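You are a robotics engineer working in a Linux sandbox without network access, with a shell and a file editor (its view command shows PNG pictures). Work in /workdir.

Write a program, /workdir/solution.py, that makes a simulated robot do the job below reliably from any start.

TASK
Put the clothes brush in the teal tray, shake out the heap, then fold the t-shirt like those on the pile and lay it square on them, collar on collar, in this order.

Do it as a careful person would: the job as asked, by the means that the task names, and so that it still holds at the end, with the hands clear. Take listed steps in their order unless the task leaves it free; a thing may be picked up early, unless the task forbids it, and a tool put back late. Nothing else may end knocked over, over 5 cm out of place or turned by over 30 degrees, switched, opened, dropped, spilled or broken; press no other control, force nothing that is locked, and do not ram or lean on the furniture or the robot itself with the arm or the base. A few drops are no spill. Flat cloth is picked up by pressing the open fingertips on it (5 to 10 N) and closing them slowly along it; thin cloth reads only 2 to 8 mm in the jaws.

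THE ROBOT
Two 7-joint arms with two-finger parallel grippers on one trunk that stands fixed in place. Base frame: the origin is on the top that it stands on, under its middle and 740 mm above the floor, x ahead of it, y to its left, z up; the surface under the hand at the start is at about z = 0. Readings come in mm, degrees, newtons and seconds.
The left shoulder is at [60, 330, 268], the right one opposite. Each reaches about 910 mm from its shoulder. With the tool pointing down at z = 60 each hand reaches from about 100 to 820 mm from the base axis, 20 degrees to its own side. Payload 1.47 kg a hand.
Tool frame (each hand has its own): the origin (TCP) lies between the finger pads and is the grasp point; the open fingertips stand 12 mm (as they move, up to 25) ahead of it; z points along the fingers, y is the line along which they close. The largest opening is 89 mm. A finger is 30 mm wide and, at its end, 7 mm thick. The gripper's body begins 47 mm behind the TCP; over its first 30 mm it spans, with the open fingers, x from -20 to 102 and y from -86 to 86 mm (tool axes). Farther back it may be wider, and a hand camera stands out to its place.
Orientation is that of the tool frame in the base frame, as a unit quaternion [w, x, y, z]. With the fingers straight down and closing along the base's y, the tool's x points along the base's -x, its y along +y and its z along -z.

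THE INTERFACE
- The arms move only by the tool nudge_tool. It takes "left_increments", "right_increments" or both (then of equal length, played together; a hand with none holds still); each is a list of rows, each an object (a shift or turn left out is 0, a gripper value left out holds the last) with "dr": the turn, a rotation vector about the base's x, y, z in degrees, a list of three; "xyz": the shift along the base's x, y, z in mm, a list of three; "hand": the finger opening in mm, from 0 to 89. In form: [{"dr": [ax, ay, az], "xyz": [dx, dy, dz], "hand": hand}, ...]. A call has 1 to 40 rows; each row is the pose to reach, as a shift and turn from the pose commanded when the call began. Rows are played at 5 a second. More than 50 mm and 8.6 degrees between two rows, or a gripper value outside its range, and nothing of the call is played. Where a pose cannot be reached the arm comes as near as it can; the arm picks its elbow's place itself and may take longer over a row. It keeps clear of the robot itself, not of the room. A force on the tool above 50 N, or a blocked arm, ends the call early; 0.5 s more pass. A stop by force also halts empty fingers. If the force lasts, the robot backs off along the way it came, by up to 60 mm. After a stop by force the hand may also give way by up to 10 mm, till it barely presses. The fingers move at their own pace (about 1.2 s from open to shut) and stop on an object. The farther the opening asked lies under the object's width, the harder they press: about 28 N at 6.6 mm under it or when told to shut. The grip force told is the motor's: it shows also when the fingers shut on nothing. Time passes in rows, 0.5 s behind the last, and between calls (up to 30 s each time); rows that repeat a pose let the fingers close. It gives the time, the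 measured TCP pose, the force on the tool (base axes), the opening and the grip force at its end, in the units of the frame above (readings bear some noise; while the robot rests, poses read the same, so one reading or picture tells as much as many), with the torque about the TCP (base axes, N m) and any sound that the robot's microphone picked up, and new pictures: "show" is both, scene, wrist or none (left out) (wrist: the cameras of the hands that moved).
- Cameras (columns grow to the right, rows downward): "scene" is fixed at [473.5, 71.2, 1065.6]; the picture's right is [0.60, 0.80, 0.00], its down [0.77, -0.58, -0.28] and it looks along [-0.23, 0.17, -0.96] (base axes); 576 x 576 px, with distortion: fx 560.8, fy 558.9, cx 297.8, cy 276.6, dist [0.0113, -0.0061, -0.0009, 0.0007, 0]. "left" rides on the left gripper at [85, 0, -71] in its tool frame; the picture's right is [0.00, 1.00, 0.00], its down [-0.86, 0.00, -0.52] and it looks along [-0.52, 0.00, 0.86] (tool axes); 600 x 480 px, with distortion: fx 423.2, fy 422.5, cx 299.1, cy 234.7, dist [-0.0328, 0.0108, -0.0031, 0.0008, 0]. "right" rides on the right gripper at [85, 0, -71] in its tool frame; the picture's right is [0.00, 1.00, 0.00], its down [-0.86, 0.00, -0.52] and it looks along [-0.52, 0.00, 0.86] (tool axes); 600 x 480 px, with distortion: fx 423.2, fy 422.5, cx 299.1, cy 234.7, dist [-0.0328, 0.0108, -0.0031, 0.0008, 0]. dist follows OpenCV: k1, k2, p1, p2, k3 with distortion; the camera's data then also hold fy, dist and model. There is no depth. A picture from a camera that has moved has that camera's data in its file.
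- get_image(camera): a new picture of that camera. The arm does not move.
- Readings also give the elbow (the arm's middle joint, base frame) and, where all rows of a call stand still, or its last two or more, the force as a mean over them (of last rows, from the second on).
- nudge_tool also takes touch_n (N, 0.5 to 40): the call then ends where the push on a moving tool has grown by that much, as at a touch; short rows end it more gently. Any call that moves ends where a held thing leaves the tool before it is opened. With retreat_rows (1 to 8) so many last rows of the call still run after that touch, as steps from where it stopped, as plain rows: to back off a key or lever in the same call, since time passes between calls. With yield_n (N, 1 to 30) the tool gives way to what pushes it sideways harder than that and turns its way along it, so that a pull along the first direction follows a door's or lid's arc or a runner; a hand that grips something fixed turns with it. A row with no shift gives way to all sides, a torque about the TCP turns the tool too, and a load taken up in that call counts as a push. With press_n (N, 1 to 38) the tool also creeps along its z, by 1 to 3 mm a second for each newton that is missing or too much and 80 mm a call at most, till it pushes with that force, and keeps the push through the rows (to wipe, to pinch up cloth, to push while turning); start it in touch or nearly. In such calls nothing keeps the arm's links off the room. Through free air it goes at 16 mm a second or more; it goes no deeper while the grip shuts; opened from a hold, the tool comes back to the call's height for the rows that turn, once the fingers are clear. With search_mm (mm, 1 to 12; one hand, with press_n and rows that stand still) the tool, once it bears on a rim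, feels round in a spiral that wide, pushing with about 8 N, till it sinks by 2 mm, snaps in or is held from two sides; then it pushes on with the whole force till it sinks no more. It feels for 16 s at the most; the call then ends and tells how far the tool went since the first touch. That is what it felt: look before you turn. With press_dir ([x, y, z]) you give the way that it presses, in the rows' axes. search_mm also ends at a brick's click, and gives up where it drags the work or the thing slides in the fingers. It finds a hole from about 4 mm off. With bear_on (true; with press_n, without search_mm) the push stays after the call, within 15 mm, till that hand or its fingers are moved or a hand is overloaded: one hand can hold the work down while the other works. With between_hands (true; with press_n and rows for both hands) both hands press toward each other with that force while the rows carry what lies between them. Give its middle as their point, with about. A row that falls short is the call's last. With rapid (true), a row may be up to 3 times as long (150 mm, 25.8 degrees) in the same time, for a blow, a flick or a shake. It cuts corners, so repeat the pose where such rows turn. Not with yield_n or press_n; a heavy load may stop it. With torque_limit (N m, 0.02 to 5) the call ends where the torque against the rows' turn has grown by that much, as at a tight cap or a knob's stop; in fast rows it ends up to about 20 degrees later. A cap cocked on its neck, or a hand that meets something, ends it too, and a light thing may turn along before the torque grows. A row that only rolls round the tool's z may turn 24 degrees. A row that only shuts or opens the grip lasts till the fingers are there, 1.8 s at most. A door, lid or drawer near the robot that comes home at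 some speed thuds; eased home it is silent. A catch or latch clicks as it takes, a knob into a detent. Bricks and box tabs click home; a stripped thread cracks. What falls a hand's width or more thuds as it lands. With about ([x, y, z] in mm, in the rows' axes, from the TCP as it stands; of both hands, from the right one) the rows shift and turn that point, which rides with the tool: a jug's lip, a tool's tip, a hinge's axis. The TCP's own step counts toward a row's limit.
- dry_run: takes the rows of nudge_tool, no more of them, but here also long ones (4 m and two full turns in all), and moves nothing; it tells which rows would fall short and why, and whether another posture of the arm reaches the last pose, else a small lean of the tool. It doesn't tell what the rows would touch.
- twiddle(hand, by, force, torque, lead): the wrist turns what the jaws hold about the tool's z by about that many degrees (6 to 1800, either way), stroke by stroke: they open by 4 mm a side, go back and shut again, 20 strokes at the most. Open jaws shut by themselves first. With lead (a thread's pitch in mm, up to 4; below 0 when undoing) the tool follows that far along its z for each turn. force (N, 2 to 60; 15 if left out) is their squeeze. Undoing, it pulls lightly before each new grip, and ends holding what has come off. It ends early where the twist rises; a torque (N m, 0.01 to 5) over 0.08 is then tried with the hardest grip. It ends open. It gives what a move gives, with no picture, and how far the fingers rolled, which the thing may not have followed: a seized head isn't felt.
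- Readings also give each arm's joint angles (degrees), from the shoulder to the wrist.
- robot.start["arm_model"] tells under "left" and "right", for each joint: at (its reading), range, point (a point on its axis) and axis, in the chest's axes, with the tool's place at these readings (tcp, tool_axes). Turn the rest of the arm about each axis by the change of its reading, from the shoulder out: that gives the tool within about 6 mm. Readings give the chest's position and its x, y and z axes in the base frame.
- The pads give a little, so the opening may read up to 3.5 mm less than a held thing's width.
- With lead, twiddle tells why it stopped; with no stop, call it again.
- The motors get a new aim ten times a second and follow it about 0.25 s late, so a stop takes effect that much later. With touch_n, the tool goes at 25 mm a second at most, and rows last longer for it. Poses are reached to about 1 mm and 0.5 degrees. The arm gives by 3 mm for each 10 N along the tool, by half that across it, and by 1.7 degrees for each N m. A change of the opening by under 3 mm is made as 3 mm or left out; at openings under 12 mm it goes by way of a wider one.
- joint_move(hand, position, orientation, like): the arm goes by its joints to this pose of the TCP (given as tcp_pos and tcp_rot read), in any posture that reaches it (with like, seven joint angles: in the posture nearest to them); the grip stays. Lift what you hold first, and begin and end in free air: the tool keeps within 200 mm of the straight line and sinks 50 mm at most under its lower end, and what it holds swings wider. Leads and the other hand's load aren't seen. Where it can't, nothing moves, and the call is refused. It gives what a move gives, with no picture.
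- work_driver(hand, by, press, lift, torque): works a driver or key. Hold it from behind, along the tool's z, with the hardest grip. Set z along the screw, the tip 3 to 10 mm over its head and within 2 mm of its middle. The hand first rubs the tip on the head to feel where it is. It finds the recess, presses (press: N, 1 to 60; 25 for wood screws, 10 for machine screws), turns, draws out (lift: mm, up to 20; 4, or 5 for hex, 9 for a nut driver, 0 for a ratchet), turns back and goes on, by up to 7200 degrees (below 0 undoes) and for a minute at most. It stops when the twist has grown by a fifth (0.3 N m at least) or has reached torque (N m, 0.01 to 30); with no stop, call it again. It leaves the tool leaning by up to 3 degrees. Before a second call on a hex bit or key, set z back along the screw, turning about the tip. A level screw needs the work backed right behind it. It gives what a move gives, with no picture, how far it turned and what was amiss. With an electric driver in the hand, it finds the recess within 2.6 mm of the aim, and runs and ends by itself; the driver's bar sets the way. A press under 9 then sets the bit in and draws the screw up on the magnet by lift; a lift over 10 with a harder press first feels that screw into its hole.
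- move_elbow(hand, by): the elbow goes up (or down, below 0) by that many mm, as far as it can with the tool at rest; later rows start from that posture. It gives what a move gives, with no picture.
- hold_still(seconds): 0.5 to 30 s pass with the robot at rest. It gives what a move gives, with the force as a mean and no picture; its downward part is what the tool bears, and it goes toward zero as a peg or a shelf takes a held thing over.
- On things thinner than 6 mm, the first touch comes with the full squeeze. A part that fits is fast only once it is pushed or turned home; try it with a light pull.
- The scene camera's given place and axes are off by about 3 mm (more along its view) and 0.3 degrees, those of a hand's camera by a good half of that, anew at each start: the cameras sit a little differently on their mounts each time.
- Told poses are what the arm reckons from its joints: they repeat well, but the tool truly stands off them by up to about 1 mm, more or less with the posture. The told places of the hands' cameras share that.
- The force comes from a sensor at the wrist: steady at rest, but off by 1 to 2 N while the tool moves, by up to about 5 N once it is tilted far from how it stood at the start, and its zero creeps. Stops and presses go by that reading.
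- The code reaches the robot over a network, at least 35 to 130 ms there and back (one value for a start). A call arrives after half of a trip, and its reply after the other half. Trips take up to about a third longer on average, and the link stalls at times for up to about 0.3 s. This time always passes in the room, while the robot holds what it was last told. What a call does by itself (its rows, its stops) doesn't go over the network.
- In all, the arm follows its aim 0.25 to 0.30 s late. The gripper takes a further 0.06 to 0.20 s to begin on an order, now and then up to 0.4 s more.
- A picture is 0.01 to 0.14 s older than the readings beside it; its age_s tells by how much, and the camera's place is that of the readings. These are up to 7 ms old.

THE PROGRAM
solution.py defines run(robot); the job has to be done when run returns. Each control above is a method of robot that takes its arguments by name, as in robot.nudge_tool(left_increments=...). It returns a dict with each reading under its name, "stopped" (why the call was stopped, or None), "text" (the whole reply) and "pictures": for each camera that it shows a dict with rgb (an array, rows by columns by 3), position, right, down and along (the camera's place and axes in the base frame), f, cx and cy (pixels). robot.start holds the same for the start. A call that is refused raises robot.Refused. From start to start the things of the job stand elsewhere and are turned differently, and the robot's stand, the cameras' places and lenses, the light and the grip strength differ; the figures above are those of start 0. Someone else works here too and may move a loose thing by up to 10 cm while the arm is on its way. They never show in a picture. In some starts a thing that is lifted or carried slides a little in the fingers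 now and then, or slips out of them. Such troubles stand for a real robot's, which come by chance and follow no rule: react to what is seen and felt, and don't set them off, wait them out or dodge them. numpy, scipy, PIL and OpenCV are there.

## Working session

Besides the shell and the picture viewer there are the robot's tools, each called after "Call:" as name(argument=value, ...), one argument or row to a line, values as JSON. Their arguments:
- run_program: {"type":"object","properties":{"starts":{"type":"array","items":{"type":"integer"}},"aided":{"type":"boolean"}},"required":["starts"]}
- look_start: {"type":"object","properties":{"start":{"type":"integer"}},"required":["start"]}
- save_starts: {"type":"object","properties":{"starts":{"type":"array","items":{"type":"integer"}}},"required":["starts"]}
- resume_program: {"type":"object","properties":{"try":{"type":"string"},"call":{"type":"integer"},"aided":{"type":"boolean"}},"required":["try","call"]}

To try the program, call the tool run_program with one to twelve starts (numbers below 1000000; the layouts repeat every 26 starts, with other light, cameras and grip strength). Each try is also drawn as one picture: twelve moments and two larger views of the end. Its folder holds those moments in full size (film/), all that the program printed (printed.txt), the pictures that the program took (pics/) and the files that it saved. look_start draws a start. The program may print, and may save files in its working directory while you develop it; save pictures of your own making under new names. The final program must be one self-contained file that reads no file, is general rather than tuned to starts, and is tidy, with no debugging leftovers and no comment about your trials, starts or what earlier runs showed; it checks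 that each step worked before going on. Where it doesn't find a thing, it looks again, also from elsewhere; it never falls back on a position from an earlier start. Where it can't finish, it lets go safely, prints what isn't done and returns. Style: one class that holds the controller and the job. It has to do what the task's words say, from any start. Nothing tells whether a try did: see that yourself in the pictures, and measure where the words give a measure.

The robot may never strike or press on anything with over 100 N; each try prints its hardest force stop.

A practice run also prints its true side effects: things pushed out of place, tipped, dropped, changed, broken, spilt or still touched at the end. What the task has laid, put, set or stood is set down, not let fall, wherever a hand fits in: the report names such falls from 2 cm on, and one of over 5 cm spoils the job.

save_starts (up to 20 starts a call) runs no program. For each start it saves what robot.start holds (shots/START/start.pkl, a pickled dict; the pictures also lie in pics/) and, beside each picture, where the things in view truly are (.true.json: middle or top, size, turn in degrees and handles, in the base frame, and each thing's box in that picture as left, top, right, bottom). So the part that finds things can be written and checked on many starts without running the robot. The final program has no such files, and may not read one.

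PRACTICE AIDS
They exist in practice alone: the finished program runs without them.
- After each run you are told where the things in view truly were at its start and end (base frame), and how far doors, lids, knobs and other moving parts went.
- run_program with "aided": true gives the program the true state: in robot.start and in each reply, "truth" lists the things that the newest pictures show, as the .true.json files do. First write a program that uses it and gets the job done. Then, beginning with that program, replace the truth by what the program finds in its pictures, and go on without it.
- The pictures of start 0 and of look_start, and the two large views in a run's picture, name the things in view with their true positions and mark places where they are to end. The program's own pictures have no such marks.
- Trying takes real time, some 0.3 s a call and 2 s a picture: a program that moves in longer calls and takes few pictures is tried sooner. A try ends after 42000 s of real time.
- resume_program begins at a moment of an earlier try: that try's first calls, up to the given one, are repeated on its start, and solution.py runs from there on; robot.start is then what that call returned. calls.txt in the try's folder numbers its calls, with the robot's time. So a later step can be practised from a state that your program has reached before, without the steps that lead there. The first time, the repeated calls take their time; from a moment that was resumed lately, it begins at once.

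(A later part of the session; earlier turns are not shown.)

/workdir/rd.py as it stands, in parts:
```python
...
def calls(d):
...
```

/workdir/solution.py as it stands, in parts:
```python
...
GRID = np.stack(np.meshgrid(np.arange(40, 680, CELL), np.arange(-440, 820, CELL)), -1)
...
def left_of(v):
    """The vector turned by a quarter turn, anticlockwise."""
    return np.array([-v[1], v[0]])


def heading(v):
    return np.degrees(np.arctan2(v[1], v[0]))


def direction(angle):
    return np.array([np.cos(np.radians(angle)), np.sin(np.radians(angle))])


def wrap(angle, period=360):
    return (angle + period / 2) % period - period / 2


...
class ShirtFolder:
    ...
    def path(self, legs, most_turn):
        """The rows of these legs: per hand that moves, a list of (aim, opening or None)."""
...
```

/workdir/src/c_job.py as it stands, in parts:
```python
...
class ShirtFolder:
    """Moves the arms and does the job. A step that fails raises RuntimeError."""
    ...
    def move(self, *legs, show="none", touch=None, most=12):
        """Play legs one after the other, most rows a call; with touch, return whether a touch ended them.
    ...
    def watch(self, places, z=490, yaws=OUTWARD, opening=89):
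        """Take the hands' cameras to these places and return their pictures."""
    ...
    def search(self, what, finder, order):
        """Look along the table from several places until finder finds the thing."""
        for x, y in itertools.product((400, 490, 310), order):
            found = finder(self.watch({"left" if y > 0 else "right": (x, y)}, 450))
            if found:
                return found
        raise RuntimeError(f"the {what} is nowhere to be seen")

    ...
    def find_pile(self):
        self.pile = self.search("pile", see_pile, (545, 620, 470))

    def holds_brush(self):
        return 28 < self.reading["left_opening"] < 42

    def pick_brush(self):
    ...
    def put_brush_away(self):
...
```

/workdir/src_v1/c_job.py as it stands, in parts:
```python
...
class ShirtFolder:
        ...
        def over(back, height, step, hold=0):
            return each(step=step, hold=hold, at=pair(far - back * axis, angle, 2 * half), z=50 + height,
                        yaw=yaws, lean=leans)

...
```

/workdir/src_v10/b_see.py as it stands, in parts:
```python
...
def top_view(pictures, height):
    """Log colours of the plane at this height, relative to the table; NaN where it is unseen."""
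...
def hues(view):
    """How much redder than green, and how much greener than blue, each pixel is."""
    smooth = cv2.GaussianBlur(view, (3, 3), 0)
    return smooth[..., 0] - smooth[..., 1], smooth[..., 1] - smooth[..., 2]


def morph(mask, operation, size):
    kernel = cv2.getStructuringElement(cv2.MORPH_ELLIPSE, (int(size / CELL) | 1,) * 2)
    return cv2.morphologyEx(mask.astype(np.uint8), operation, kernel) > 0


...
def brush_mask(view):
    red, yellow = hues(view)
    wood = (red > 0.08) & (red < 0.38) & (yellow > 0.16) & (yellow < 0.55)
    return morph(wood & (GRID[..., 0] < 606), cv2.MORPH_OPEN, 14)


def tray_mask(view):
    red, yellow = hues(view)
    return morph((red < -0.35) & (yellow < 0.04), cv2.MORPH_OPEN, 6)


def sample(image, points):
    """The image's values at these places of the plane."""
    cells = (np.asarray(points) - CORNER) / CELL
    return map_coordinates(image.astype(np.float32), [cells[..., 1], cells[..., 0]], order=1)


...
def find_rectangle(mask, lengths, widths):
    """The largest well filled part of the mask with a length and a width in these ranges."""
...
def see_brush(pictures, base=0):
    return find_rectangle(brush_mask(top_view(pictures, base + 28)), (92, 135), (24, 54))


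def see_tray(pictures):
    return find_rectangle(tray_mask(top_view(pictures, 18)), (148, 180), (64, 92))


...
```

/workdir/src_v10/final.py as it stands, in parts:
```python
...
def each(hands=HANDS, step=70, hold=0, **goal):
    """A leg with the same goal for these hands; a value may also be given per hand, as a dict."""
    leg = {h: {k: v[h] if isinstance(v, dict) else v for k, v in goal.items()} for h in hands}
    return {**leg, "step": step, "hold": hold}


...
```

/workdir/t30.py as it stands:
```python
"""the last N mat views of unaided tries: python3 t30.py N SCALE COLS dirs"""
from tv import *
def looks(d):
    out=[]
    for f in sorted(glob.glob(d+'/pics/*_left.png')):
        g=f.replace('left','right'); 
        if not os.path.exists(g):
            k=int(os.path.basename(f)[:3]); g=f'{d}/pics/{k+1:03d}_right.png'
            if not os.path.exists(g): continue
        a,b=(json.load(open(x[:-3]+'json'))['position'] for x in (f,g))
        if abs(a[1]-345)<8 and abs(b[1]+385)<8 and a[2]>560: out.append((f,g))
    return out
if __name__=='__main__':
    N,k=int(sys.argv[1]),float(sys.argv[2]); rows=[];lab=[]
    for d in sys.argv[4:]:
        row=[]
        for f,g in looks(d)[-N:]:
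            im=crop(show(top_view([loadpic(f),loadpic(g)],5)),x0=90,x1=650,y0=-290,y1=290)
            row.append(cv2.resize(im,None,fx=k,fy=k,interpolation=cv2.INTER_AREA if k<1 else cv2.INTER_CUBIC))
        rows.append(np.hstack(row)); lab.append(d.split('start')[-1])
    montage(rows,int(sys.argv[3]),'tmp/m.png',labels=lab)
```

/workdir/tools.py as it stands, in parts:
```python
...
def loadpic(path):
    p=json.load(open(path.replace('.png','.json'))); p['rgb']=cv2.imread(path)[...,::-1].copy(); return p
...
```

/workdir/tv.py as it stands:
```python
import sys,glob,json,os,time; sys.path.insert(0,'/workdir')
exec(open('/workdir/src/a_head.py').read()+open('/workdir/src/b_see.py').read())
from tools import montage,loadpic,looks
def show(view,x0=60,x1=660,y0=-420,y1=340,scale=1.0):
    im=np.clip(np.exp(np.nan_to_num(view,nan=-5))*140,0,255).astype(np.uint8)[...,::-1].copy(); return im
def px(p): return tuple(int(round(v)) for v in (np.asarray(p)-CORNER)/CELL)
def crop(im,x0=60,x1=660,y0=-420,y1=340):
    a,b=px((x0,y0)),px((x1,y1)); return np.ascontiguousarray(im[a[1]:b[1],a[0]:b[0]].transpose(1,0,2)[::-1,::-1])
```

View /workdir/tmp/b160.png

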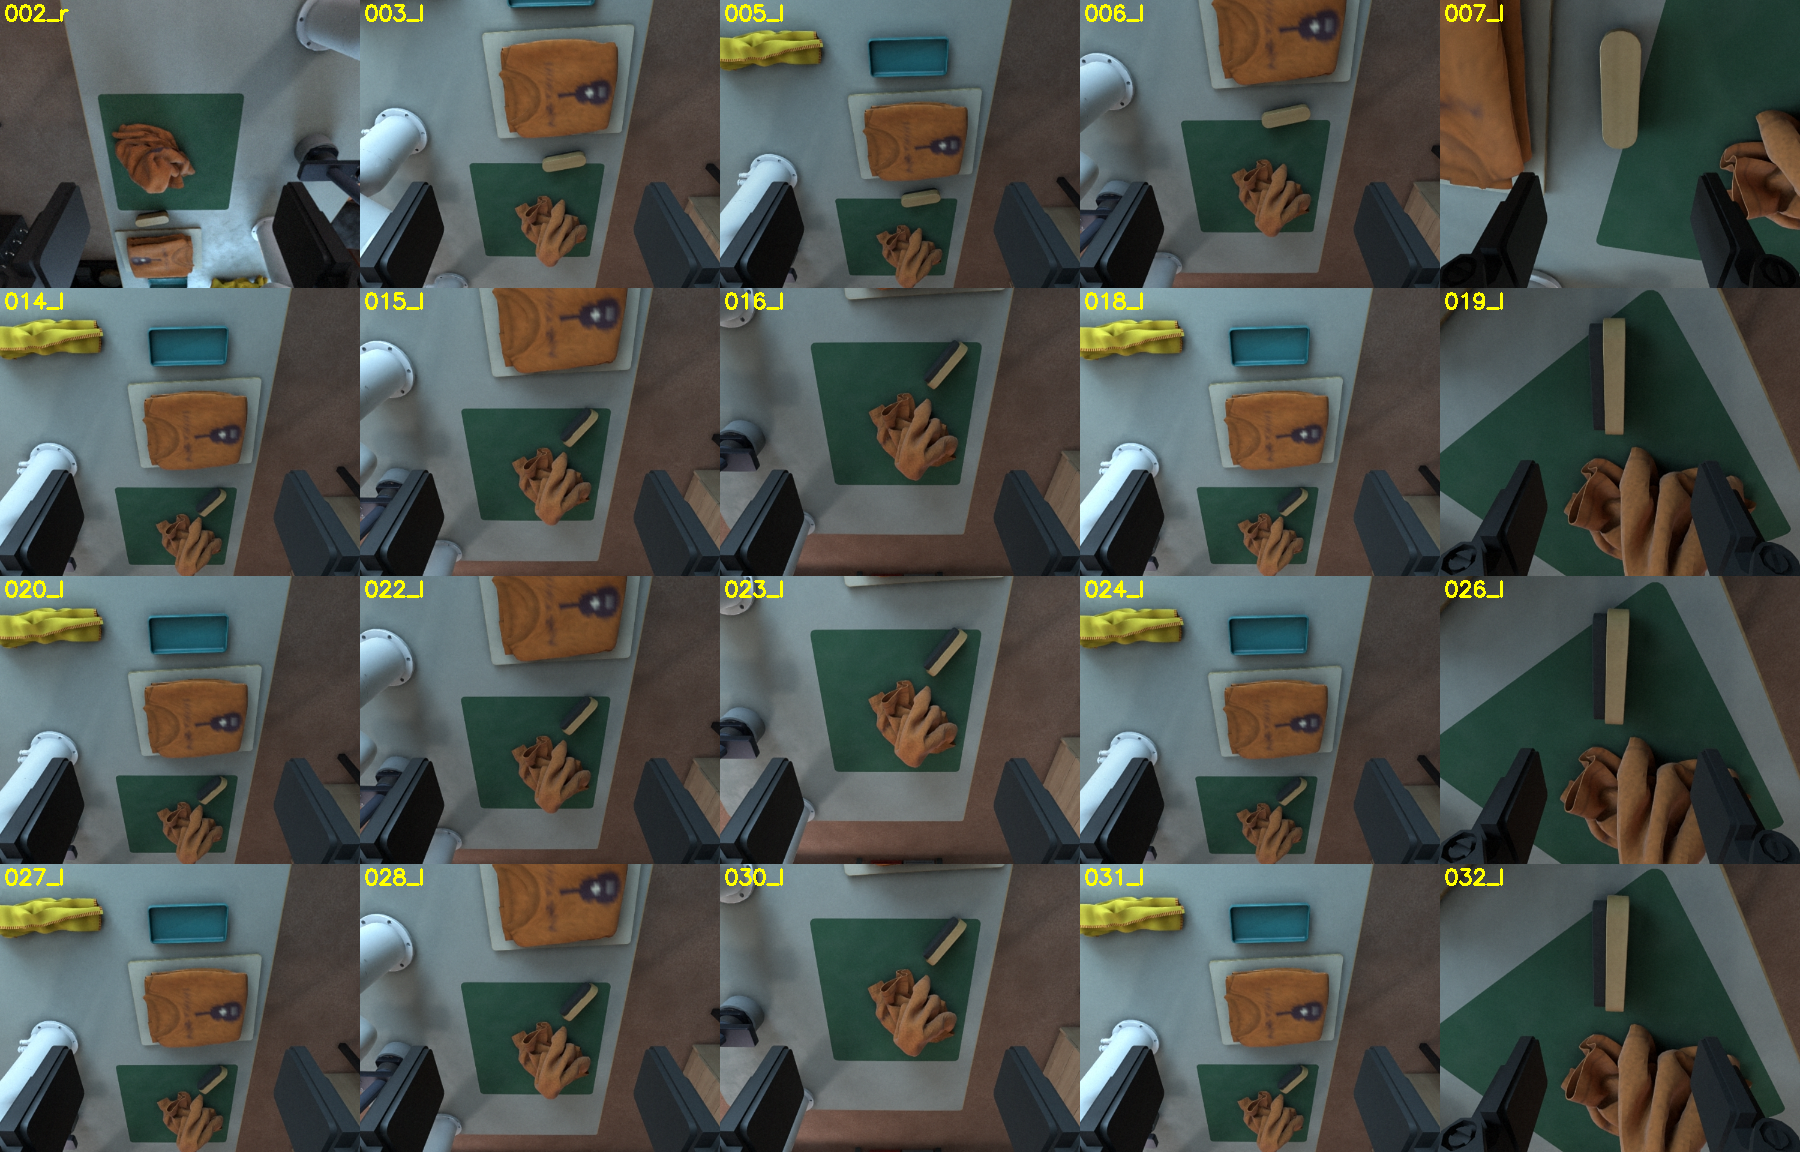

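View /workdir/tmp/m.png

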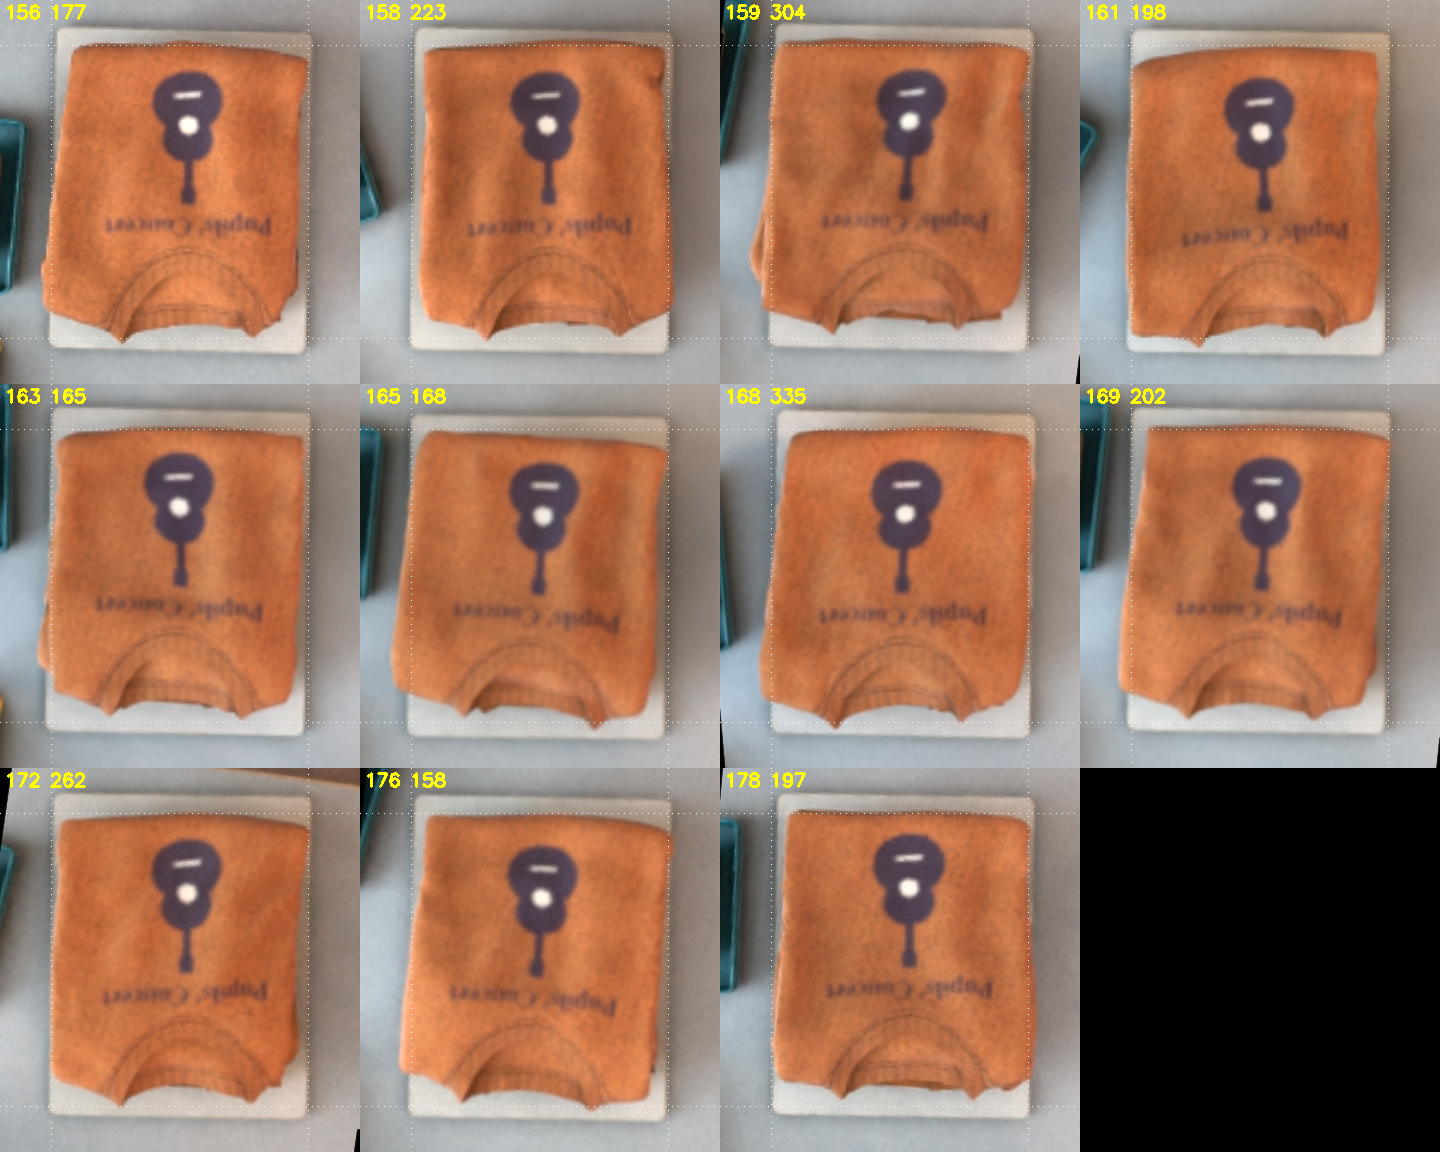

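```bash
cd /workdir && python3 - <<'E'
from tv import *
import time
d='runs/029_start160/pics/'
ims=[]
for n in ('014','015','016','019'):
    p=loadpic(d+n+'_left.png'); v=top_view([p],28); r,y=hues(v)
    c=np.array([491,193.]); u=direction(54)
    print(n)
    for a in range(-36,37,6):
        q=c+a*left_of(u)+np.linspace(-30,30,9)[:,None]*u
        print('  %3d red %.2f yel %.2f g %.2f'%(a,*[np.median(sample(np.nan_to_num(k),q)) for k in (r,y,v[...,1])]))
for d in sorted(glob.glob('runs/02[89]_start*'))+['runs/025_start107','runs/027_start107','runs/026_start107']:
    fs=sorted(glob.glob(d+'/pics/*.png'),key=os.path.getmtime); t=open(d+'/calls.txt').read().split('\n')
    t=[l for l in t if l.strip()]
    print(d,t[-1].split()[1],[time.strftime('%H:%M',time.gmtime(os.path.getmtime(f))) for f in (d+'/solution.py',fs[0],fs[-1],d+'/film.png')])
E
nproc; grep -n "def brush_mask" -A5 src/b_see.py; grep -n "def see_brush" -A3 src/b_see.py
```

```text
014
  -36 red -0.41 yel 0.24 g -0.93
  -30 red -0.41 yel 0.27 g -1.00
  -24 red -0.15 yel 0.33 g -1.05
  -18 red 0.20 yel 0.28 g -0.07
  -12 red 0.23 yel 0.31 g -0.09
   -6 red 0.21 yel 0.31 g -0.08
    0 red 0.12 yel 0.21 g -0.51
    6 red 0.00 yel -0.01 g -1.13
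   12 red -0.06 yel -0.06 g -0.99
   18 red -0.12 yel -0.07 g -1.01
   24 red -0.13 yel -0.08 g -1.08
   30 red -0.22 yel -0.02 g -1.06
   36 red -0.39 yel 0.13 g -0.97
015
  -36 red -0.48 yel 0.22 g -0.92
  -30 red -0.47 yel 0.24 g -1.00
  -24 red -0.41 yel 0.25 g -1.08
  -18 red 0.05 yel 0.31 g -0.38
  -12 red 0.16 yel 0.29 g 0.01
   -6 red 0.17 yel 0.29 g -0.00
    0 red 0.10 yel 0.23 g -0.08
    6 red -0.03 yel -0.01 g -1.05
   12 red -0.09 yel -0.07 g -0.98
   18 red -0.18 yel -0.09 g -0.91
   24 red -0.24 yel -0.06 g -0.96
   30 red -0.46 yel 0.11 g -0.87
   36 red -0.46 yel 0.13 g -0.77
016
  -36 red -0.45 yel 0.24 g -0.94
  -30 red -0.44 yel 0.25 g -1.01
  -24 red -0.46 yel 0.27 g -1.13
  -18 red -0.12 yel 0.35 g -1.10
  -12 red 0.17 yel 0.28 g 0.05
   -6 red 0.17 yel 0.29 g 0.03
    0 red 0.14 yel 0.26 g 0.04
    6 red -0.01 yel 0.00 g -1.04
   12 red -0.07 yel -0.06 g -0.99
   18 red -0.17 yel -0.09 g -0.85
   24 red -0.40 yel 0.05 g -0.89
   30 red -0.48 yel 0.13 g -0.78
   36 red -0.47 yel 0.14 g -0.72
019
  -36 red -0.39 yel 0.27 g -1.00
  -30 red -0.40 yel 0.27 g -1.10
  -24 red -0.36 yel 0.27 g -1.17
  -18 red -0.27 yel 0.30 g -1.38
  -12 red 0.21 yel 0.27 g 0.15
   -6 red 0.22 yel 0.27 g 0.13
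    0 red 0.22 yel 0.27 g 0.11
    6 red 0.02 yel -0.01 g -1.02
   12 red -0.00 yel -0.06 g -0.93
   18 red -0.39 yel 0.13 g -0.66
   24 red -0.42 yel 0.17 g -0.61
   30 red -0.42 yel 0.17 g -0.61
   36 red -0.44 yel 0.17 g -0.53
runs/028_start131 351.2 ['18:26', '00:00', '00:00', '00:00']
runs/028_start136 343.2 ['18:27', '00:00', '00:00', '00:00']
runs/028_start138 307.3 ['18:26', '00:00', '00:00', '00:00']
runs/028_start140 281.6 ['18:27', '00:00', '00:00', '00:00']
runs/028_start141 763.8 ['18:26', '00:00', '00:00', '00:00']
runs/028_start144 382.0 ['18:27', '00:00', '00:00', '00:00']
runs/028_start145 337.8 ['18:26', '00:00', '00:00', '00:00']
runs/028_start147 300.1 ['18:27', '00:00', '00:00', '00:00']
runs/028_start149 293.5 ['18:26', '00:00', '00:00', '00:00']
runs/028_start151 365.5 ['18:26', '00:00', '00:00', '00:00']
runs/028_start153 318.6 ['18:27', '00:00', '00:00', '00:00']
runs/028_start155 285.5 ['18:27', '00:00', '00:00', '00:00']
runs/029_start156 307.4 ['23:42', '00:00', '00:00', '00:00']
runs/029_start158 386.7 ['23:43', '00:00', '00:00', '00:00']
runs/029_start159 578.8 ['23:43', '00:00', '00:00', '00:00']
runs/029_start160 143.0 ['23:39', '00:00', '00:00', '00:00']
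runs/029_start161 341.2 ['23:39', '00:00', '00:00', '00:00']
runs/029_start163 281.9 ['23:42', '00:00', '00:00', '00:00']
runs/029_start165 290.1 ['23:43', '00:00', '00:00', '00:00']
runs/029_start168 624.0 ['23:39', '00:00', '00:00', '00:00']
runs/029_start169 346.9 ['23:39', '00:00', '00:00', '00:00']
runs/029_start172 456.4 ['23:39', '00:00', '00:00', '00:00']
runs/029_start176 267.1 ['23:42', '00:00', '00:00', '00:00']
runs/029_start178 362.8 ['23:39', '00:00', '00:00', '00:00']
runs/025_start107 566.5 ['15:22', '00:00', '00:00', '00:00']
runs/027_start107 381.8 ['17:37', '00:00', '00:00', '00:00']
runs/026_start107 372.9 ['17:01', '00:00', '00:00', '00:00']
2
82:def brush_mask(view):
83-    red, yellow = hues(view)
84-    wood = (red > 0.08) & (red < 0.38) & (yellow > 0.16) & (yellow < 0.55)
85-    return morph(wood & (GRID[..., 0] < 606), cv2.MORPH_OPEN, 14)
86-
87-
117:def see_brush(pictures, base=0):
118-    return find_rectangle(brush_mask(top_view(pictures, base + 28)), (92, 135), (24, 54))
119-
120-
```

```bash
cd /workdir && python3 - <<'E'
import re
p='src/b_see.py'; s=open(p).read()
old=s[s.index('def brush_mask(view):'):s.index('def tray_mask(view):')]
new='''def brush_masks(view):
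    """Where the brush's wood shows, and where wood or bristles do, as on a brush that has tipped over."""
    red, yellow = hues(view)
    wood = (red > 0.08) & (red < 0.38) & (yellow > 0.16) & (yellow < 0.55)
    bristles = (red > -0.22) & (red < 0.12) & (yellow < 0.16) & (view[..., 1] < -0.65) & (GRID[..., 0] > 130)
    return [morph(mask & (GRID[..., 0] < 606), cv2.MORPH_OPEN, 14)
            for mask in (wood, morph(wood | bristles, cv2.MORPH_CLOSE, 6))]


'''
s=s.replace(old,new)
old='''    return find_rectangle(brush_mask(top_view(pictures, base + 28)), (92, 135), (24, 54))
'''
new='''    upright, tipped = (find_rectangle(mask, (92, 135), (24, 54)) for mask in brush_masks(top_view(pictures, base + 28)))
    return upright or tipped
'''
assert old in s; s=s.replace(old,new); open(p,'w').write(s)
E
cat > t42.py <<'E'
from tv import *
from t30 import looks
def f(b): return '(%d,%d) %d %dx%d'%(*b['middle'],wrap(heading(b['axis']),180),b['length'],b['width']) if b else '-'
for d in sys.argv[1:]:
    lk=looks(d); first=os.path.basename(lk[0][0]) if lk else '033'
    s=[]
    for g in sorted(glob.glob(d+'/pics/*_left.png')+glob.glob(d+'/pics/*_right.png')):
        n=os.path.basename(g)
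        if n>=first: break
        if n[:3]=='000': continue
        p=loadpic(g); a,b=(find_rectangle(m,(92,135),(24,54)) for m in brush_masks(top_view([p],28)))
        if (a is None)!=(b is None) or (a and (np.linalg.norm(a['middle']-b['middle'])>5)): s.append('%s z%d %s / %s'%(n[:5],p['position'][2],f(a),f(b)))
    print(d[5:],' | '.join(s),flush=True)
E
(python3 t42.py runs/029_start* runs/028_start1[34]* > tmp/o1.txt & python3 t42.py runs/028_start15* runs/019_start* > tmp/o2.txt; wait); cat tmp/o1.txt tmp/o2.txt; for d in runs/029_start* runs/028_start* runs/025* runs/026* runs/027*; do echo $d $(stat -c %z $d/solution.py | cut -c12-16) $(stat -c %z $d/film.png | cut -c12-16) $(tail -1 $d/calls.txt | cut -d' ' -f2); done
```

```text
029_start156 005_l z545 (485,261) -16 115x49 / -
029_start158 003_l z545 (508,266) -5 112x45 / - | 005_l z544 (508,269) -6 113x53 / - | 006_l z544 (508,263) -4 111x39 / -
029_start159 003_l z544 (480,258) -20 116x45 / - | 005_l z544 (481,261) -20 117x51 / - | 006_l z544 (480,257) -20 114x41 / -
029_start160 005_l z544 (458,260) 13 111x52 / - | 014_l z545 (500,190) 55 114x27 / - | 015_l z544 - / (490,196) 53 110x43 | 016_l z544 - / (489,194) 55 106x39 | 018_l z544 (499,189) 54 113x27 / (490,199) 54 119x53 | 019_l z245 - / (492,195) 53 108x32 | 020_l z545 (500,192) 56 117x28 / - | 022_l z544 - / (490,196) 54 110x42 | 023_l z544 - / (489,194) 54 107x38 | 024_l z544 (500,191) 56 119x29 / - | 026_l z244 - / (492,196) 54 108x32 | 027_l z545 (499,189) 54 113x26 / - | 028_l z544 - / (490,196) 55 111x42 | 030_l z545 - / (489,193) 54 106x38 | 031_l z544 (500,191) 56 119x29 / - | 032_l z244 - / (492,195) 54 109x32
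029_start161 002_r z586 - / (372,290) 0 102x42 | 003_l z544 (528,254) -5 112x45 / - | 005_l z545 (520,258) -5 97x52 / - | 006_l z544 (528,251) -5 109x38 / -
029_start163 003_l z544 (484,293) -3 112x44 / - | 005_l z544 (484,296) -3 111x49 / - | 006_l z544 (485,291) -3 111x40 / -
029_start165 003_l z544 (501,263) -26 118x44 / - | 005_l z544 (501,264) -26 120x49 / - | 006_l z544 (500,261) -25 114x39 / -
029_start168 003_l z544 (514,268) -4 113x46 / - | 005_l z544 (513,269) -4 111x53 / - | 006_l z544 (514,266) -6 113x41 / (461,11) 66 129x24 | 007_l z244 (516,265) -3 113x36 / -
029_start169 003_l z545 (536,269) -21 116x44 / - | 005_l z544 (528,274) -21 101x49 / -
029_start172 005_l z544 (463,253) -7 113x52 / -
029_start176 003_l z544 (438,256) -8 111x46 / - | 005_l z544 (437,259) -7 112x53 / - | 006_l z544 (438,253) -7 110x41 / (439,258) -8 110x52
029_start178 003_l z544 (476,258) -10 113x46 / - | 005_l z545 (476,260) -11 114x51 / - | 006_l z545 (476,256) -10 112x41 / -
028_start131 004_l z544 (441,252) -5 112x49 / - | 006_l z544 (441,249) -6 111x43 / -
028_start136 003_l z545 (530,260) -8 115x47 / - | 005_l z544 (522,263) -10 100x53 / - | 006_l z544 (531,258) -10 113x41 / -
028_start138 004_l z544 (470,279) 0 110x48 / - | 006_l z545 (470,276) 0 110x42 / -
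028_start140 003_l z544 (462,254) -6 111x45 / - | 005_l z544 (462,257) -6 112x53 / - | 006_l z544 (463,251) -6 108x38 / -
028_start141 003_l z544 (462,259) 30 111x45 / - | 005_l z544 (463,262) 30 113x50 / - | 006_l z544 (461,257) 30 110x42 / -
028_start144 003_l z544 (459,266) -15 112x43 / - | 005_l z544 (459,268) -16 115x49 / - | 006_l z544 (460,265) -16 111x39 / -
028_start145 003_l z544 (537,264) 0 112x42 / (542,262) -2 124x43
028_start147 003_l z545 (452,266) 0 110x46 / - | 005_l z543 (451,267) -1 110x52 / - | 006_l z544 (452,264) 0 110x42 / -
028_start149 002_r z585 (482,253) 26 119x53 / - | 003_l z544 (477,268) 26 111x45 / - | 005_l z544 (477,270) 25 113x51 / - | 006_l z545 (478,266) 25 110x41 / (475,271) 25 110x52
028_start151 002_r z585 - / (429,413) 18 93x28 | 003_l z545 (470,279) 12 110x48 / - | 005_l z543 (470,284) 11 110x52 / - | 006_l z545 (471,276) 12 110x42 / - | 014_l z544 (398,274) 14 112x51 / - | 015_l z544 (398,266) 11 111x42 / - | 023_l z544 (396,273) 16 112x51 / - | 024_l z545 (396,267) 14 109x43 / -
028_start153 003_l z544 (499,262) 2 110x46 / - | 006_l z545 (499,260) 3 110x41 / -
028_start155 003_l z545 (459,265) -5 112x47 / - | 006_l z544 (459,262) -4 109x41 / - | 007_l z244 (461,259) -4 111x36 / -
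019_start104 003_l z544 (487,257) -16 114x45 / - | 005_l z544 (487,260) -17 116x51 / - | 006_l z544 (487,254) -16 112x40 / (488,260) -17 112x51
019_start106 003_l z544 (510,264) -5 112x46 / - | 006_l z545 (510,262) -4 111x41 / -
019_start107 003_l z544 (481,259) -21 116x46 / - | 005_l z544 (481,260) -21 119x50 / - | 006_l z544 (481,256) -21 114x40 / (483,262) -21 115x53
019_start108 003_l z544 (459,259) 13 110x47 / - | 005_l z545 (458,261) 14 111x53 / - | 006_l z544 (459,257) 13 109x42 / -
019_start109 003_l z544 (529,251) -4 111x46 / - | 005_l z544 (520,253) -6 97x52 / - | 006_l z544 (528,248) -6 110x39 / -
019_start111 005_l z545 (482,293) -4 113x53 / - | 014_l z545 (485,293) -18 117x51 / -
019_start113 004_l z544 (502,260) -26 117x44 / - | 005_l z544 (503,263) -26 120x49 / - | 006_l z545 (503,259) -25 115x40 / (505,265) -26 117x52
019_start116 004_l z545 (517,269) -3 113x45 / - | 005_l z545 (514,271) -4 108x53 / - | 006_l z544 (516,268) -2 110x40 / - | 008_l z244 (517,267) -3 112x37 / -
019_start117 005_l z544 (526,274) -21 105x46 / -
019_start120 005_l z544 (462,253) -8 113x52 / -
019_start122 003_l z545 (510,257) -3 111x47 / - | 005_l z544 (510,260) -2 111x52 / - | 006_l z544 (511,256) 0 108x42 / -
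019_start128 003_l z545 (431,257) 24 112x47 / - | 005_l z544 (431,259) 25 114x52 / - | 006_l z545 (431,253) 24 110x42 / -
runs/029_start156 23:42 02:20 307.4
runs/029_start158 23:43 02:45 386.7
runs/029_start159 23:43 03:25 578.8
runs/029_start160 23:39 23:51 143.0
runs/029_start161 23:39 02:24 341.2
runs/029_start163 23:42 02:05 281.9
runs/029_start165 23:43 02:08 290.1
runs/029_start168 23:39 04:08 624.0
runs/029_start169 23:39 02:23 346.9
runs/029_start172 23:39 02:54 456.4
runs/029_start176 23:42 01:55 267.1
runs/029_start178 23:39 02:26 362.8
runs/028_start131 18:26 21:18 351.2
runs/028_start136 18:27 21:10 343.2
runs/028_start138 18:26 20:51 307.3
runs/028_start140 18:27 20:49 281.6
runs/028_start141 18:26 23:24 763.8
runs/028_start144 18:27 21:20 382.0
runs/028_start145 18:26 21:10 337.8
runs/028_start147 18:27 20:47 300.1
runs/028_start149 18:26 20:57 293.5
runs/028_start151 18:26 20:58 365.5
runs/028_start153 18:27 21:00 318.6
runs/028_start155 18:27 20:45 285.5
runs/025_start107 15:22 16:53 566.5
runs/026_start107 17:01 17:33 372.9
runs/027_start107 17:37 18:14 381.8
```

```bash
cd /workdir && python3 - <<'E'
p='src/b_see.py'; s=open(p).read()
old=s[s.index('def brush_masks(view):'):s.index('def tray_mask(view):')]
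new='''def brush_masks(view):
    """Where the brush's wood shows, and where its wood or the bristles beside it do."""
    red, yellow = hues(view)
    wood = (red > 0.08) & (red < 0.38) & (yellow > 0.16) & (yellow < 0.55) & (GRID[..., 0] < 606)
    bristles = (red > -0.22) & (red < 0.12) & (yellow < 0.16) & (view[..., 1] < -0.65)
    beside = morph(morph(wood & (view[..., 1] > -0.5), cv2.MORPH_OPEN, 4), cv2.MORPH_DILATE, 64)
    return wood, morph(wood | (bristles & beside), cv2.MORPH_CLOSE, 6)


'''
s=s.replace(old,new)
old=s[s.index('def see_brush('):s.index('def see_tray(')]
new='''def see_brush(pictures, base=0):
    """The brush by its wooden back or, if it has tipped over, by its bristles or the edge of its back."""
    wood, whole = brush_masks(top_view(pictures, base + 28))
    finds = (find_rectangle(morph(mask, cv2.MORPH_OPEN, least), (92, 135), widths)
             for mask, least, widths in ((wood, 14, (24, 54)), (whole, 14, (24, 54)), (wood, 10, (13, 26))))
    return next(filter(None, finds), None)


'''
s=s.replace(old,new); open(p,'w').write(s)
E
cat > t42.py <<'E'
from tv import *
from t30 import looks
def f(b): return '(%d,%d) %d %dx%d'%(*b['middle'],wrap(heading(b['axis']),180),b['length'],b['width']) if b else '-'
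for d in sys.argv[1:]:
    lk=looks(d); first=os.path.basename(lk[0][0]) if lk else '027'
    s=[]
    for g in sorted(glob.glob(d+'/pics/*_left.png')+glob.glob(d+'/pics/*_right.png')):
        n=os.path.basename(g)
        if n>=first: break
        if n[:3]=='000': continue
        p=loadpic(g); wood,whole=brush_masks(top_view([p],28))
        a=find_rectangle(morph(wood,cv2.MORPH_OPEN,14),(92,135),(24,54))
        keep=np.linalg.norm(GRID-a['middle'],axis=-1)>75 if a else True
        b=find_rectangle(morph(whole&keep,cv2.MORPH_OPEN,14),(92,135),(24,54)); c=find_rectangle(morph(wood&keep,cv2.MORPH_OPEN,10),(92,135),(13,26))
        if b or c: s.append('%s z%d %s / %s / %s'%(n[:5],p['position'][2],f(a),f(b),f(c)))
    if s: print(d[5:],' | '.join(s),flush=True)
E
(python3 t42.py runs/029_start* runs/028_start1[34]* > tmp/o1.txt & python3 t42.py runs/028_start15* runs/019_start* > tmp/o2.txt; wait); cat tmp/o1.txt tmp/o2.txt
```

```text
029_start160 015_l z544 - / (490,196) 53 110x43 / (498,189) 52 108x22 | 016_l z544 - / (489,194) 55 106x39 / (496,188) 52 106x22 | 019_l z245 - / (492,195) 53 108x32 / (497,192) 53 108x20 | 022_l z544 - / (490,196) 54 110x42 / (498,188) 52 106x22 | 023_l z544 - / (489,194) 54 107x38 / (497,189) 52 107x22 | 026_l z244 - / (492,196) 54 108x32 / (497,192) 53 108x20
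029_start168 006_l z544 (514,266) -6 113x41 / (461,11) 66 129x24 / -
028_start151 002_r z585 - / (429,413) 18 93x28 / -
019_start111 002_r z586 - / - / (374,311) -2 134x14
019_start116 008_l z244 (517,267) -3 112x37 / (399,323) -2 130x25 / (401,322) -2 134x25
```

```bash
cd /workdir; md5sum solution.py src_v10/final.py; diff src_v10/b_see.py src/b_see.py; diff src_v10/c_job.py src/c_job.py; ls runs | tail -3; grep -n "holds_brush\|opening=25" src/c_job.py
```

```text
2da09d8153d0106fc21157c942123225  solution.py
2da09d8153d0106fc21157c942123225  src_v10/final.py
82c82,83
< def brush_mask(view):
---
> def brush_masks(view):
>     """Where the brush's wood shows, and where its wood or the bristles beside it do."""
84,85c85,88
<     wood = (red > 0.08) & (red < 0.38) & (yellow > 0.16) & (yellow < 0.55)
<     return morph(wood & (GRID[..., 0] < 606), cv2.MORPH_OPEN, 14)
---
>     wood = (red > 0.08) & (red < 0.38) & (yellow > 0.16) & (yellow < 0.55) & (GRID[..., 0] < 606)
>     bristles = (red > -0.22) & (red < 0.12) & (yellow < 0.16) & (view[..., 1] < -0.65)
>     beside = morph(morph(wood & (view[..., 1] > -0.5), cv2.MORPH_OPEN, 4), cv2.MORPH_DILATE, 64)
>     return wood, morph(wood | (bristles & beside), cv2.MORPH_CLOSE, 6)
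118c121,125
<     return find_rectangle(brush_mask(top_view(pictures, base + 28)), (92, 135), (24, 54))
---
>     """The brush by its wooden back or, if it has tipped over, by its bristles or the edge of its back."""
>     wood, whole = brush_masks(top_view(pictures, base + 28))
>     finds = (find_rectangle(morph(mask, cv2.MORPH_OPEN, least), (92, 135), widths)
>              for mask, least, widths in ((wood, 14, (24, 54)), (whole, 14, (24, 54)), (wood, 10, (13, 26))))
>     return next(filter(None, finds), None)
029_start172
029_start176
029_start178
181:    def holds_brush(self):
199:        self.move(each(["left"], opening=25))
200:        if not self.holds_brush():
223:                if not (tray and self.holds_brush()):
229:        if self.holds_brush():
```

```bash
cd /workdir && python3 - <<'E'
p='src/b_see.py'; s=open(p).read()
old=s[s.index('    finds = (find_rectangle(morph(mask'):s.index('def see_tray(')]
new='''    return (find_rectangle(morph(wood, cv2.MORPH_OPEN, 14), (92, 135), (24, 54))
            or find_rectangle(morph(whole, cv2.MORPH_OPEN, 14), (98, 123), (27, 54))
            or find_rectangle(morph(wood, cv2.MORPH_OPEN, 10), (98, 123), (13, 26)))


'''
s=s.replace(old,new); open(p,'w').write(s)
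p='src/c_job.py'; s=open(p).read()
for a,b in (('return 28 < self.reading["left_opening"] < 42','return 23 < self.reading["left_opening"] < 42'),('each(["left"], opening=25)','each(["left"], opening=20)')):
    assert s.count(a)==1; s=s.replace(a,b)
open(p,'w').write(s)
E
python3 mkfinal.py && mkdir -p src_v11 && cp src/*.py src_v11/ && cp solution.py src_v11/final.py && cat >> solution.py <<'E'


# ---- practice experiment: brush step only, after a tilted drop
import os
def run(robot):
    j=ShirtFolder(robot); n=int(os.getcwd().split('start')[-1])
    if n!=160:
        j.watch({"right": (370,-300)}); j.find_pile(); tray=j.search("tray", see_tray, (680,760,590))
        for _ in range(3):
            with contextlib.suppress(RuntimeError):
                j.pick_brush(); break
        m=j.pile['middle']
        at,z,lean={156:((m[0]+60,m[1]-185),70,-62),158:((m[0]+30,m[1]-180),70,55),161:((m[0]+10,m[1]+20),120,-62),
                   163:(tray['middle'],85,-62),165:((280,170),110,-75),169:(((m[0]+tray['middle'][0])/2,730),70,62)}[n]
        j.move(each(["left"],z=170),each(["left"],at=at,yaw=-180,z=170,lean=(0,lean)),each(["left"],40,z=z,lean=(0,lean)))
        j.move(each(["left"],opening=80)); j.move(each(["left"],z=220))
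    try: j.put_brush_away(); out='in tray'
    except RuntimeError as e: out=str(e)
    raise KeyError('experiment over: '+out)
E
python3 -c "import solution"
```

```text
(no output)
```

Call:
run_program(
  starts=[160,156,158,161,163,165,169],
  aided=true,
)

```text
start 160: the program crashed; ended at 28 s after 15 calls; force stops 0; side effects: none; picture: runs/030_start160/film.png
truly, at the start (base frame, mm): clothes brush middle [459.0, 255.0, 15.0], turned 103.0 degrees; teal tray top [418.0, 639.0, 4.0], turned 91.0 degrees; orange t-shirt middle [438.0, 11.0, 37.0], its own corners (two of the hem, then the upper outer ends) [[521.0, 2.0, 2.0], [430.0, -15.0, 2.0], [420.0, 113.0, 1.0], [495.0, -63.0, 1.0]], the middle of its top edge [342.0, 75.0, 2.0], 17% lying open; folded orange t-shirt middle [437.0, 444.0, 40.0], turned 94.0 degrees; folded orange t-shirt middle [436.0, 438.0, 19.0], turned 92.0 degrees; shirt board middle [439.0, 443.0, 5.0], turned 93.0 degrees; teal tray middle [418.0, 639.0, 10.0], turned 91.0 degrees; yellow duster middle [118.0, 658.0, 22.0], its own corners [[-4.0, 639.0, 21.0], [58.0, 664.0, 0.0], [226.0, 642.0, 2.0], [251.0, 664.0, 25.0]], 20% lying open
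truly, at the end (base frame, mm): clothes brush middle [418.0, 637.0, 19.0], turned 91.0 degrees; teal tray top [418.0, 639.0, 4.0], turned 91.0 degrees; orange t-shirt middle [438.0, 11.0, 37.0], its own corners (two of the hem, then the upper outer ends) [[521.0, 2.0, 2.0], [430.0, -15.0, 2.0], [420.0, 113.0, 1.0], [495.0, -63.0, 1.0]], the middle of its top edge [342.0, 75.0, 2.0], 17% lying open
Traceback (most recent call last):
  File "solution.py", line 1157, in run
    raise KeyError('experiment over: '+out)
KeyError: 'experiment over: in tray'

start 156: the program crashed; ended at 63 s after 34 calls; force stops 0; side effects: none; picture: runs/030_start156/film.png
truly, at the start (base frame, mm): clothes brush middle [487.0, 251.0, 15.0], turned 73.0 degrees; teal tray top [361.0, 646.0, 4.0], turned 85.0 degrees; orange t-shirt middle [438.0, 11.0, 37.0], its own corners (two of the hem, then the upper outer ends) [[521.0, 2.0, 2.0], [430.0, -15.0, 2.0], [420.0, 113.0, 1.0], [495.0, -63.0, 1.0]], the middle of its top edge [342.0, 75.0, 2.0], 17% lying open; folded orange t-shirt middle [374.0, 460.0, 40.0], turned 91.0 degrees; folded orange t-shirt middle [377.0, 456.0, 19.0], turned 88.0 degrees; shirt board middle [377.0, 458.0, 5.0], turned 90.0 degrees; teal tray middle [361.0, 646.0, 10.0], turned 85.0 degrees
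truly, at the end (base frame, mm): clothes brush middle [361.0, 643.0, 19.0], turned 86.0 degrees; teal tray top [361.0, 646.0, 4.0], turned 85.0 degrees; orange t-shirt middle [438.0, 11.0, 37.0], its own corners (two of the hem, then the upper outer ends) [[521.0, 2.0, 2.0], [430.0, -15.0, 2.0], [420.0, 113.0, 1.0], [495.0, -63.0, 1.0]], the middle of its top edge [342.0, 75.0, 2.0], 17% lying open
Traceback (most recent call last):
  File "solution.py", line 1157, in run
    raise KeyError('experiment over: '+out)
KeyError: 'experiment over: in tray'

start 158: the program crashed; ended at 58 s after 31 calls; force stops 0; side effects: none; picture: runs/030_start158/film.png
truly, at the start (base frame, mm): clothes brush middle [510.0, 261.0, 15.0], turned 85.0 degrees; teal tray top [432.0, 641.0, 4.0], turned 110.0 degrees; orange t-shirt middle [441.0, 43.0, 38.0], its own corners (two of the hem, then the upper outer ends) [[417.0, 99.0, 4.0], [460.0, 57.0, 2.0], [427.0, -77.0, 1.0], [371.0, 48.0, 1.0]], the middle of its top edge [438.0, 18.0, 68.0], 16% lying open; folded orange t-shirt middle [392.0, 434.0, 40.0], turned 91.0 degrees; folded orange t-shirt middle [395.0, 430.0, 19.0], turned 89.0 degrees; shirt board middle [395.0, 433.0, 5.0], turned 90.0 degrees; teal tray middle [432.0, 641.0, 10.0], turned 110.0 degrees; yellow duster middle [118.0, 658.0, 22.0], its own corners [[-4.0, 639.0, 21.0], [58.0, 664.0, 0.0], [226.0, 642.0, 2.0], [251.0, 664.0, 25.0]], 20% lying open
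truly, at the end (base frame, mm): clothes brush middle [430.0, 639.0, 21.0], turned 110.0 degrees; teal tray top [432.0, 641.0, 4.0], turned 110.0 degrees; orange t-shirt middle [441.0, 43.0, 38.0], its own corners (two of the hem, then the upper outer ends) [[417.0, 99.0, 4.0], [460.0, 57.0, 2.0], [427.0, -77.0, 1.0], [371.0, 48.0, 1.0]], the middle of its top edge [438.0, 18.0, 68.0], 16% lying open
Traceback (most recent call last):
  File "solution.py", line 1157, in run
    raise KeyError('experiment over: '+out)
KeyError: 'experiment over: in tray'

start 161: the program crashed; ended at 49 s after 27 calls; force stops 0; side effects: none; picture: runs/030_start161/film.png
truly, at the start (base frame, mm): clothes brush middle [532.0, 249.0, 15.0], turned 85.0 degrees; teal tray top [407.0, 647.0, 4.0], turned 61.0 degrees; orange t-shirt middle [432.0, 29.0, 37.0], its own corners (two of the hem, then the upper outer ends) [[349.0, 38.0, 2.0], [440.0, 55.0, 2.0], [450.0, -73.0, 1.0], [375.0, 103.0, 1.0]], the middle of its top edge [528.0, -35.0, 2.0], 17% lying open; folded orange t-shirt middle [400.0, 431.0, 40.0], turned 90.0 degrees; folded orange t-shirt middle [403.0, 428.0, 19.0], turned 88.0 degrees; shirt board middle [403.0, 430.0, 5.0], turned 89.0 degrees; teal tray middle [407.0, 647.0, 10.0], turned 61.0 degrees
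truly, at the end (base frame, mm): clothes brush middle [407.0, 649.0, 19.0], turned 61.0 degrees; teal tray top [407.0, 647.0, 4.0], turned 61.0 degrees; orange t-shirt middle [432.0, 29.0, 37.0], its own corners (two of the hem, then the upper outer ends) [[349.0, 38.0, 2.0], [440.0, 55.0, 2.0], [450.0, -73.0, 1.0], [375.0, 103.0, 1.0]], the middle of its top edge [528.0, -35.0, 2.0], 17% lying open
Traceback (most recent call last):
  File "solution.py", line 1157, in run
    raise KeyError('experiment over: '+out)
KeyError: 'experiment over: in tray'

start 163: the program crashed; ended at 72 s after 36 calls; force stops 0; side effects: none; picture: runs/030_start163/film.png
truly, at the start (base frame, mm): clothes brush middle [484.0, 288.0, 15.0], turned 88.0 degrees; teal tray top [449.0, 650.0, 4.0], turned 88.0 degrees; orange t-shirt middle [429.0, -3.0, 38.0], its own corners (two of the hem, then the upper outer ends) [[453.0, -59.0, 4.0], [410.0, -17.0, 2.0], [443.0, 117.0, 1.0], [499.0, -8.0, 1.0]], the middle of its top edge [432.0, 22.0, 68.0], 16% lying open; folded orange t-shirt middle [345.0, 461.0, 40.0], turned 89.0 degrees; folded orange t-shirt middle [348.0, 459.0, 19.0], turned 87.0 degrees; shirt board middle [348.0, 460.0, 5.0], turned 88.0 degrees; teal tray middle [449.0, 650.0, 10.0], turned 88.0 degrees
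truly, at the end (base frame, mm): clothes brush middle [441.0, 644.0, 21.0], turned 79.0 degrees; teal tray top [441.0, 642.0, 4.0], turned 79.0 degrees; orange t-shirt middle [429.0, -3.0, 38.0], its own corners (two of the hem, then the upper outer ends) [[453.0, -59.0, 4.0], [410.0, -17.0, 2.0], [443.0, 117.0, 1.0], [499.0, -8.0, 1.0]], the middle of its top edge [432.0, 22.0, 68.0], 16% lying open
Traceback (most recent call last):
  File "solution.py", line 1157, in run
    raise KeyError('experiment over: '+out)
KeyError: 'experiment over: in tray'

start 165: the program crashed; ended at 201 s after 92 calls; force stops 0; side effects: tj brush was dropped, not set down; picture: runs/030_start165/film.png
truly, at the start (base frame, mm): clothes brush middle [504.0, 257.0, 15.0], turned 64.0 degrees; teal tray top [421.0, 638.0, 4.0], turned 88.0 degrees; orange t-shirt middle [429.0, -3.0, 38.0], its own corners (two of the hem, then the upper outer ends) [[453.0, -59.0, 4.0], [410.0, -17.0, 2.0], [443.0, 117.0, 1.0], [499.0, -8.0, 1.0]], the middle of its top edge [432.0, 22.0, 68.0], 16% lying open; folded orange t-shirt middle [372.0, 447.0, 40.0], turned 94.0 degrees; folded orange t-shirt middle [371.0, 441.0, 19.0], turned 92.0 degrees; shirt board middle [374.0, 446.0, 5.0], turned 93.0 degrees; teal tray middle [421.0, 638.0, 10.0], turned 88.0 degrees; yellow duster middle [118.0, 658.0, 22.0], its own corners [[-4.0, 639.0, 21.0], [58.0, 664.0, 0.0], [226.0, 642.0, 2.0], [251.0, 664.0, 25.0]], 20% lying open
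truly, at the end (base frame, mm): clothes brush middle [274.0, 69.0, 15.0], turned -122.0 degrees; teal tray top [421.0, 638.0, 4.0], turned 88.0 degrees; orange t-shirt middle [429.0, -3.0, 38.0], its own corners (two of the hem, then the upper outer ends) [[453.0, -59.0, 4.0], [410.0, -17.0, 2.0], [443.0, 117.0, 1.0], [499.0, -8.0, 1.0]], the middle of its top edge [432.0, 22.0, 68.0], 16% lying open; folded orange t-shirt middle [372.0, 447.0, 40.0], turned 94.0 degrees; folded orange t-shirt middle [371.0, 441.0, 19.0], turned 92.0 degrees; shirt board middle [374.0, 446.0, 5.0], turned 93.0 degrees
Traceback (most recent call last):
  File "solution.py", line 1157, in run
    raise KeyError('experiment over: '+out)
KeyError: 'experiment over: the brush does not lie in the tray'

start 169: the program crashed; ended at 192 s after 91 calls; force stops 0; side effects: none; picture: runs/030_start169/film.png
truly, at the start (base frame, mm): clothes brush middle [536.0, 264.0, 15.0], turned 69.0 degrees; teal tray top [435.0, 645.0, 4.0], turned 90.0 degrees; orange t-shirt middle [441.0, 43.0, 38.0], its own corners (two of the hem, then the upper outer ends) [[417.0, 99.0, 4.0], [460.0, 57.0, 2.0], [427.0, -77.0, 1.0], [371.0, 48.0, 1.0]], the middle of its top edge [438.0, 18.0, 68.0], 16% lying open; folded orange t-shirt middle [371.0, 456.0, 40.0], turned 96.0 degrees; folded orange t-shirt middle [370.0, 449.0, 19.0], turned 94.0 degrees; shirt board middle [373.0, 456.0, 5.0], turned 95.0 degrees; teal tray middle [435.0, 645.0, 10.0], turned 90.0 degrees
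truly, at the end (base frame, mm): clothes brush middle [424.0, 729.0, 17.0], turned 63.0 degrees; teal tray top [435.0, 645.0, 4.0], turned 90.0 degrees; orange t-shirt middle [441.0, 43.0, 38.0], its own corners (two of the hem, then the upper outer ends) [[417.0, 99.0, 4.0], [460.0, 57.0, 2.0], [427.0, -77.0, 1.0], [371.0, 48.0, 1.0]], the middle of its top edge [438.0, 18.0, 68.0], 16% lying open; teal tray middle [435.0, 645.0, 10.0], turned 90.0 degrees; folded orange t-shirt middle [371.0, 456.0, 40.0], turned 96.0 degrees; folded orange t-shirt middle [370.0, 449.0, 19.0], turned 94.0 degrees; shirt board middle [373.0, 456.0, 5.0], turned 95.0 degrees; yellow duster middle [118.0, 658.0, 22.0], its own corners [[-4.0, 639.0, 21.0], [58.0, 664.0, 0.0], [226.0, 642.0, 2.0], [251.0, 664.0, 25.0]], 20% lying open
Traceback (most recent call last):
  File "solution.py", line 1157, in run
    raise KeyError('experiment over: '+out)
KeyError: 'experiment over: the brush does not lie in the tray'
```

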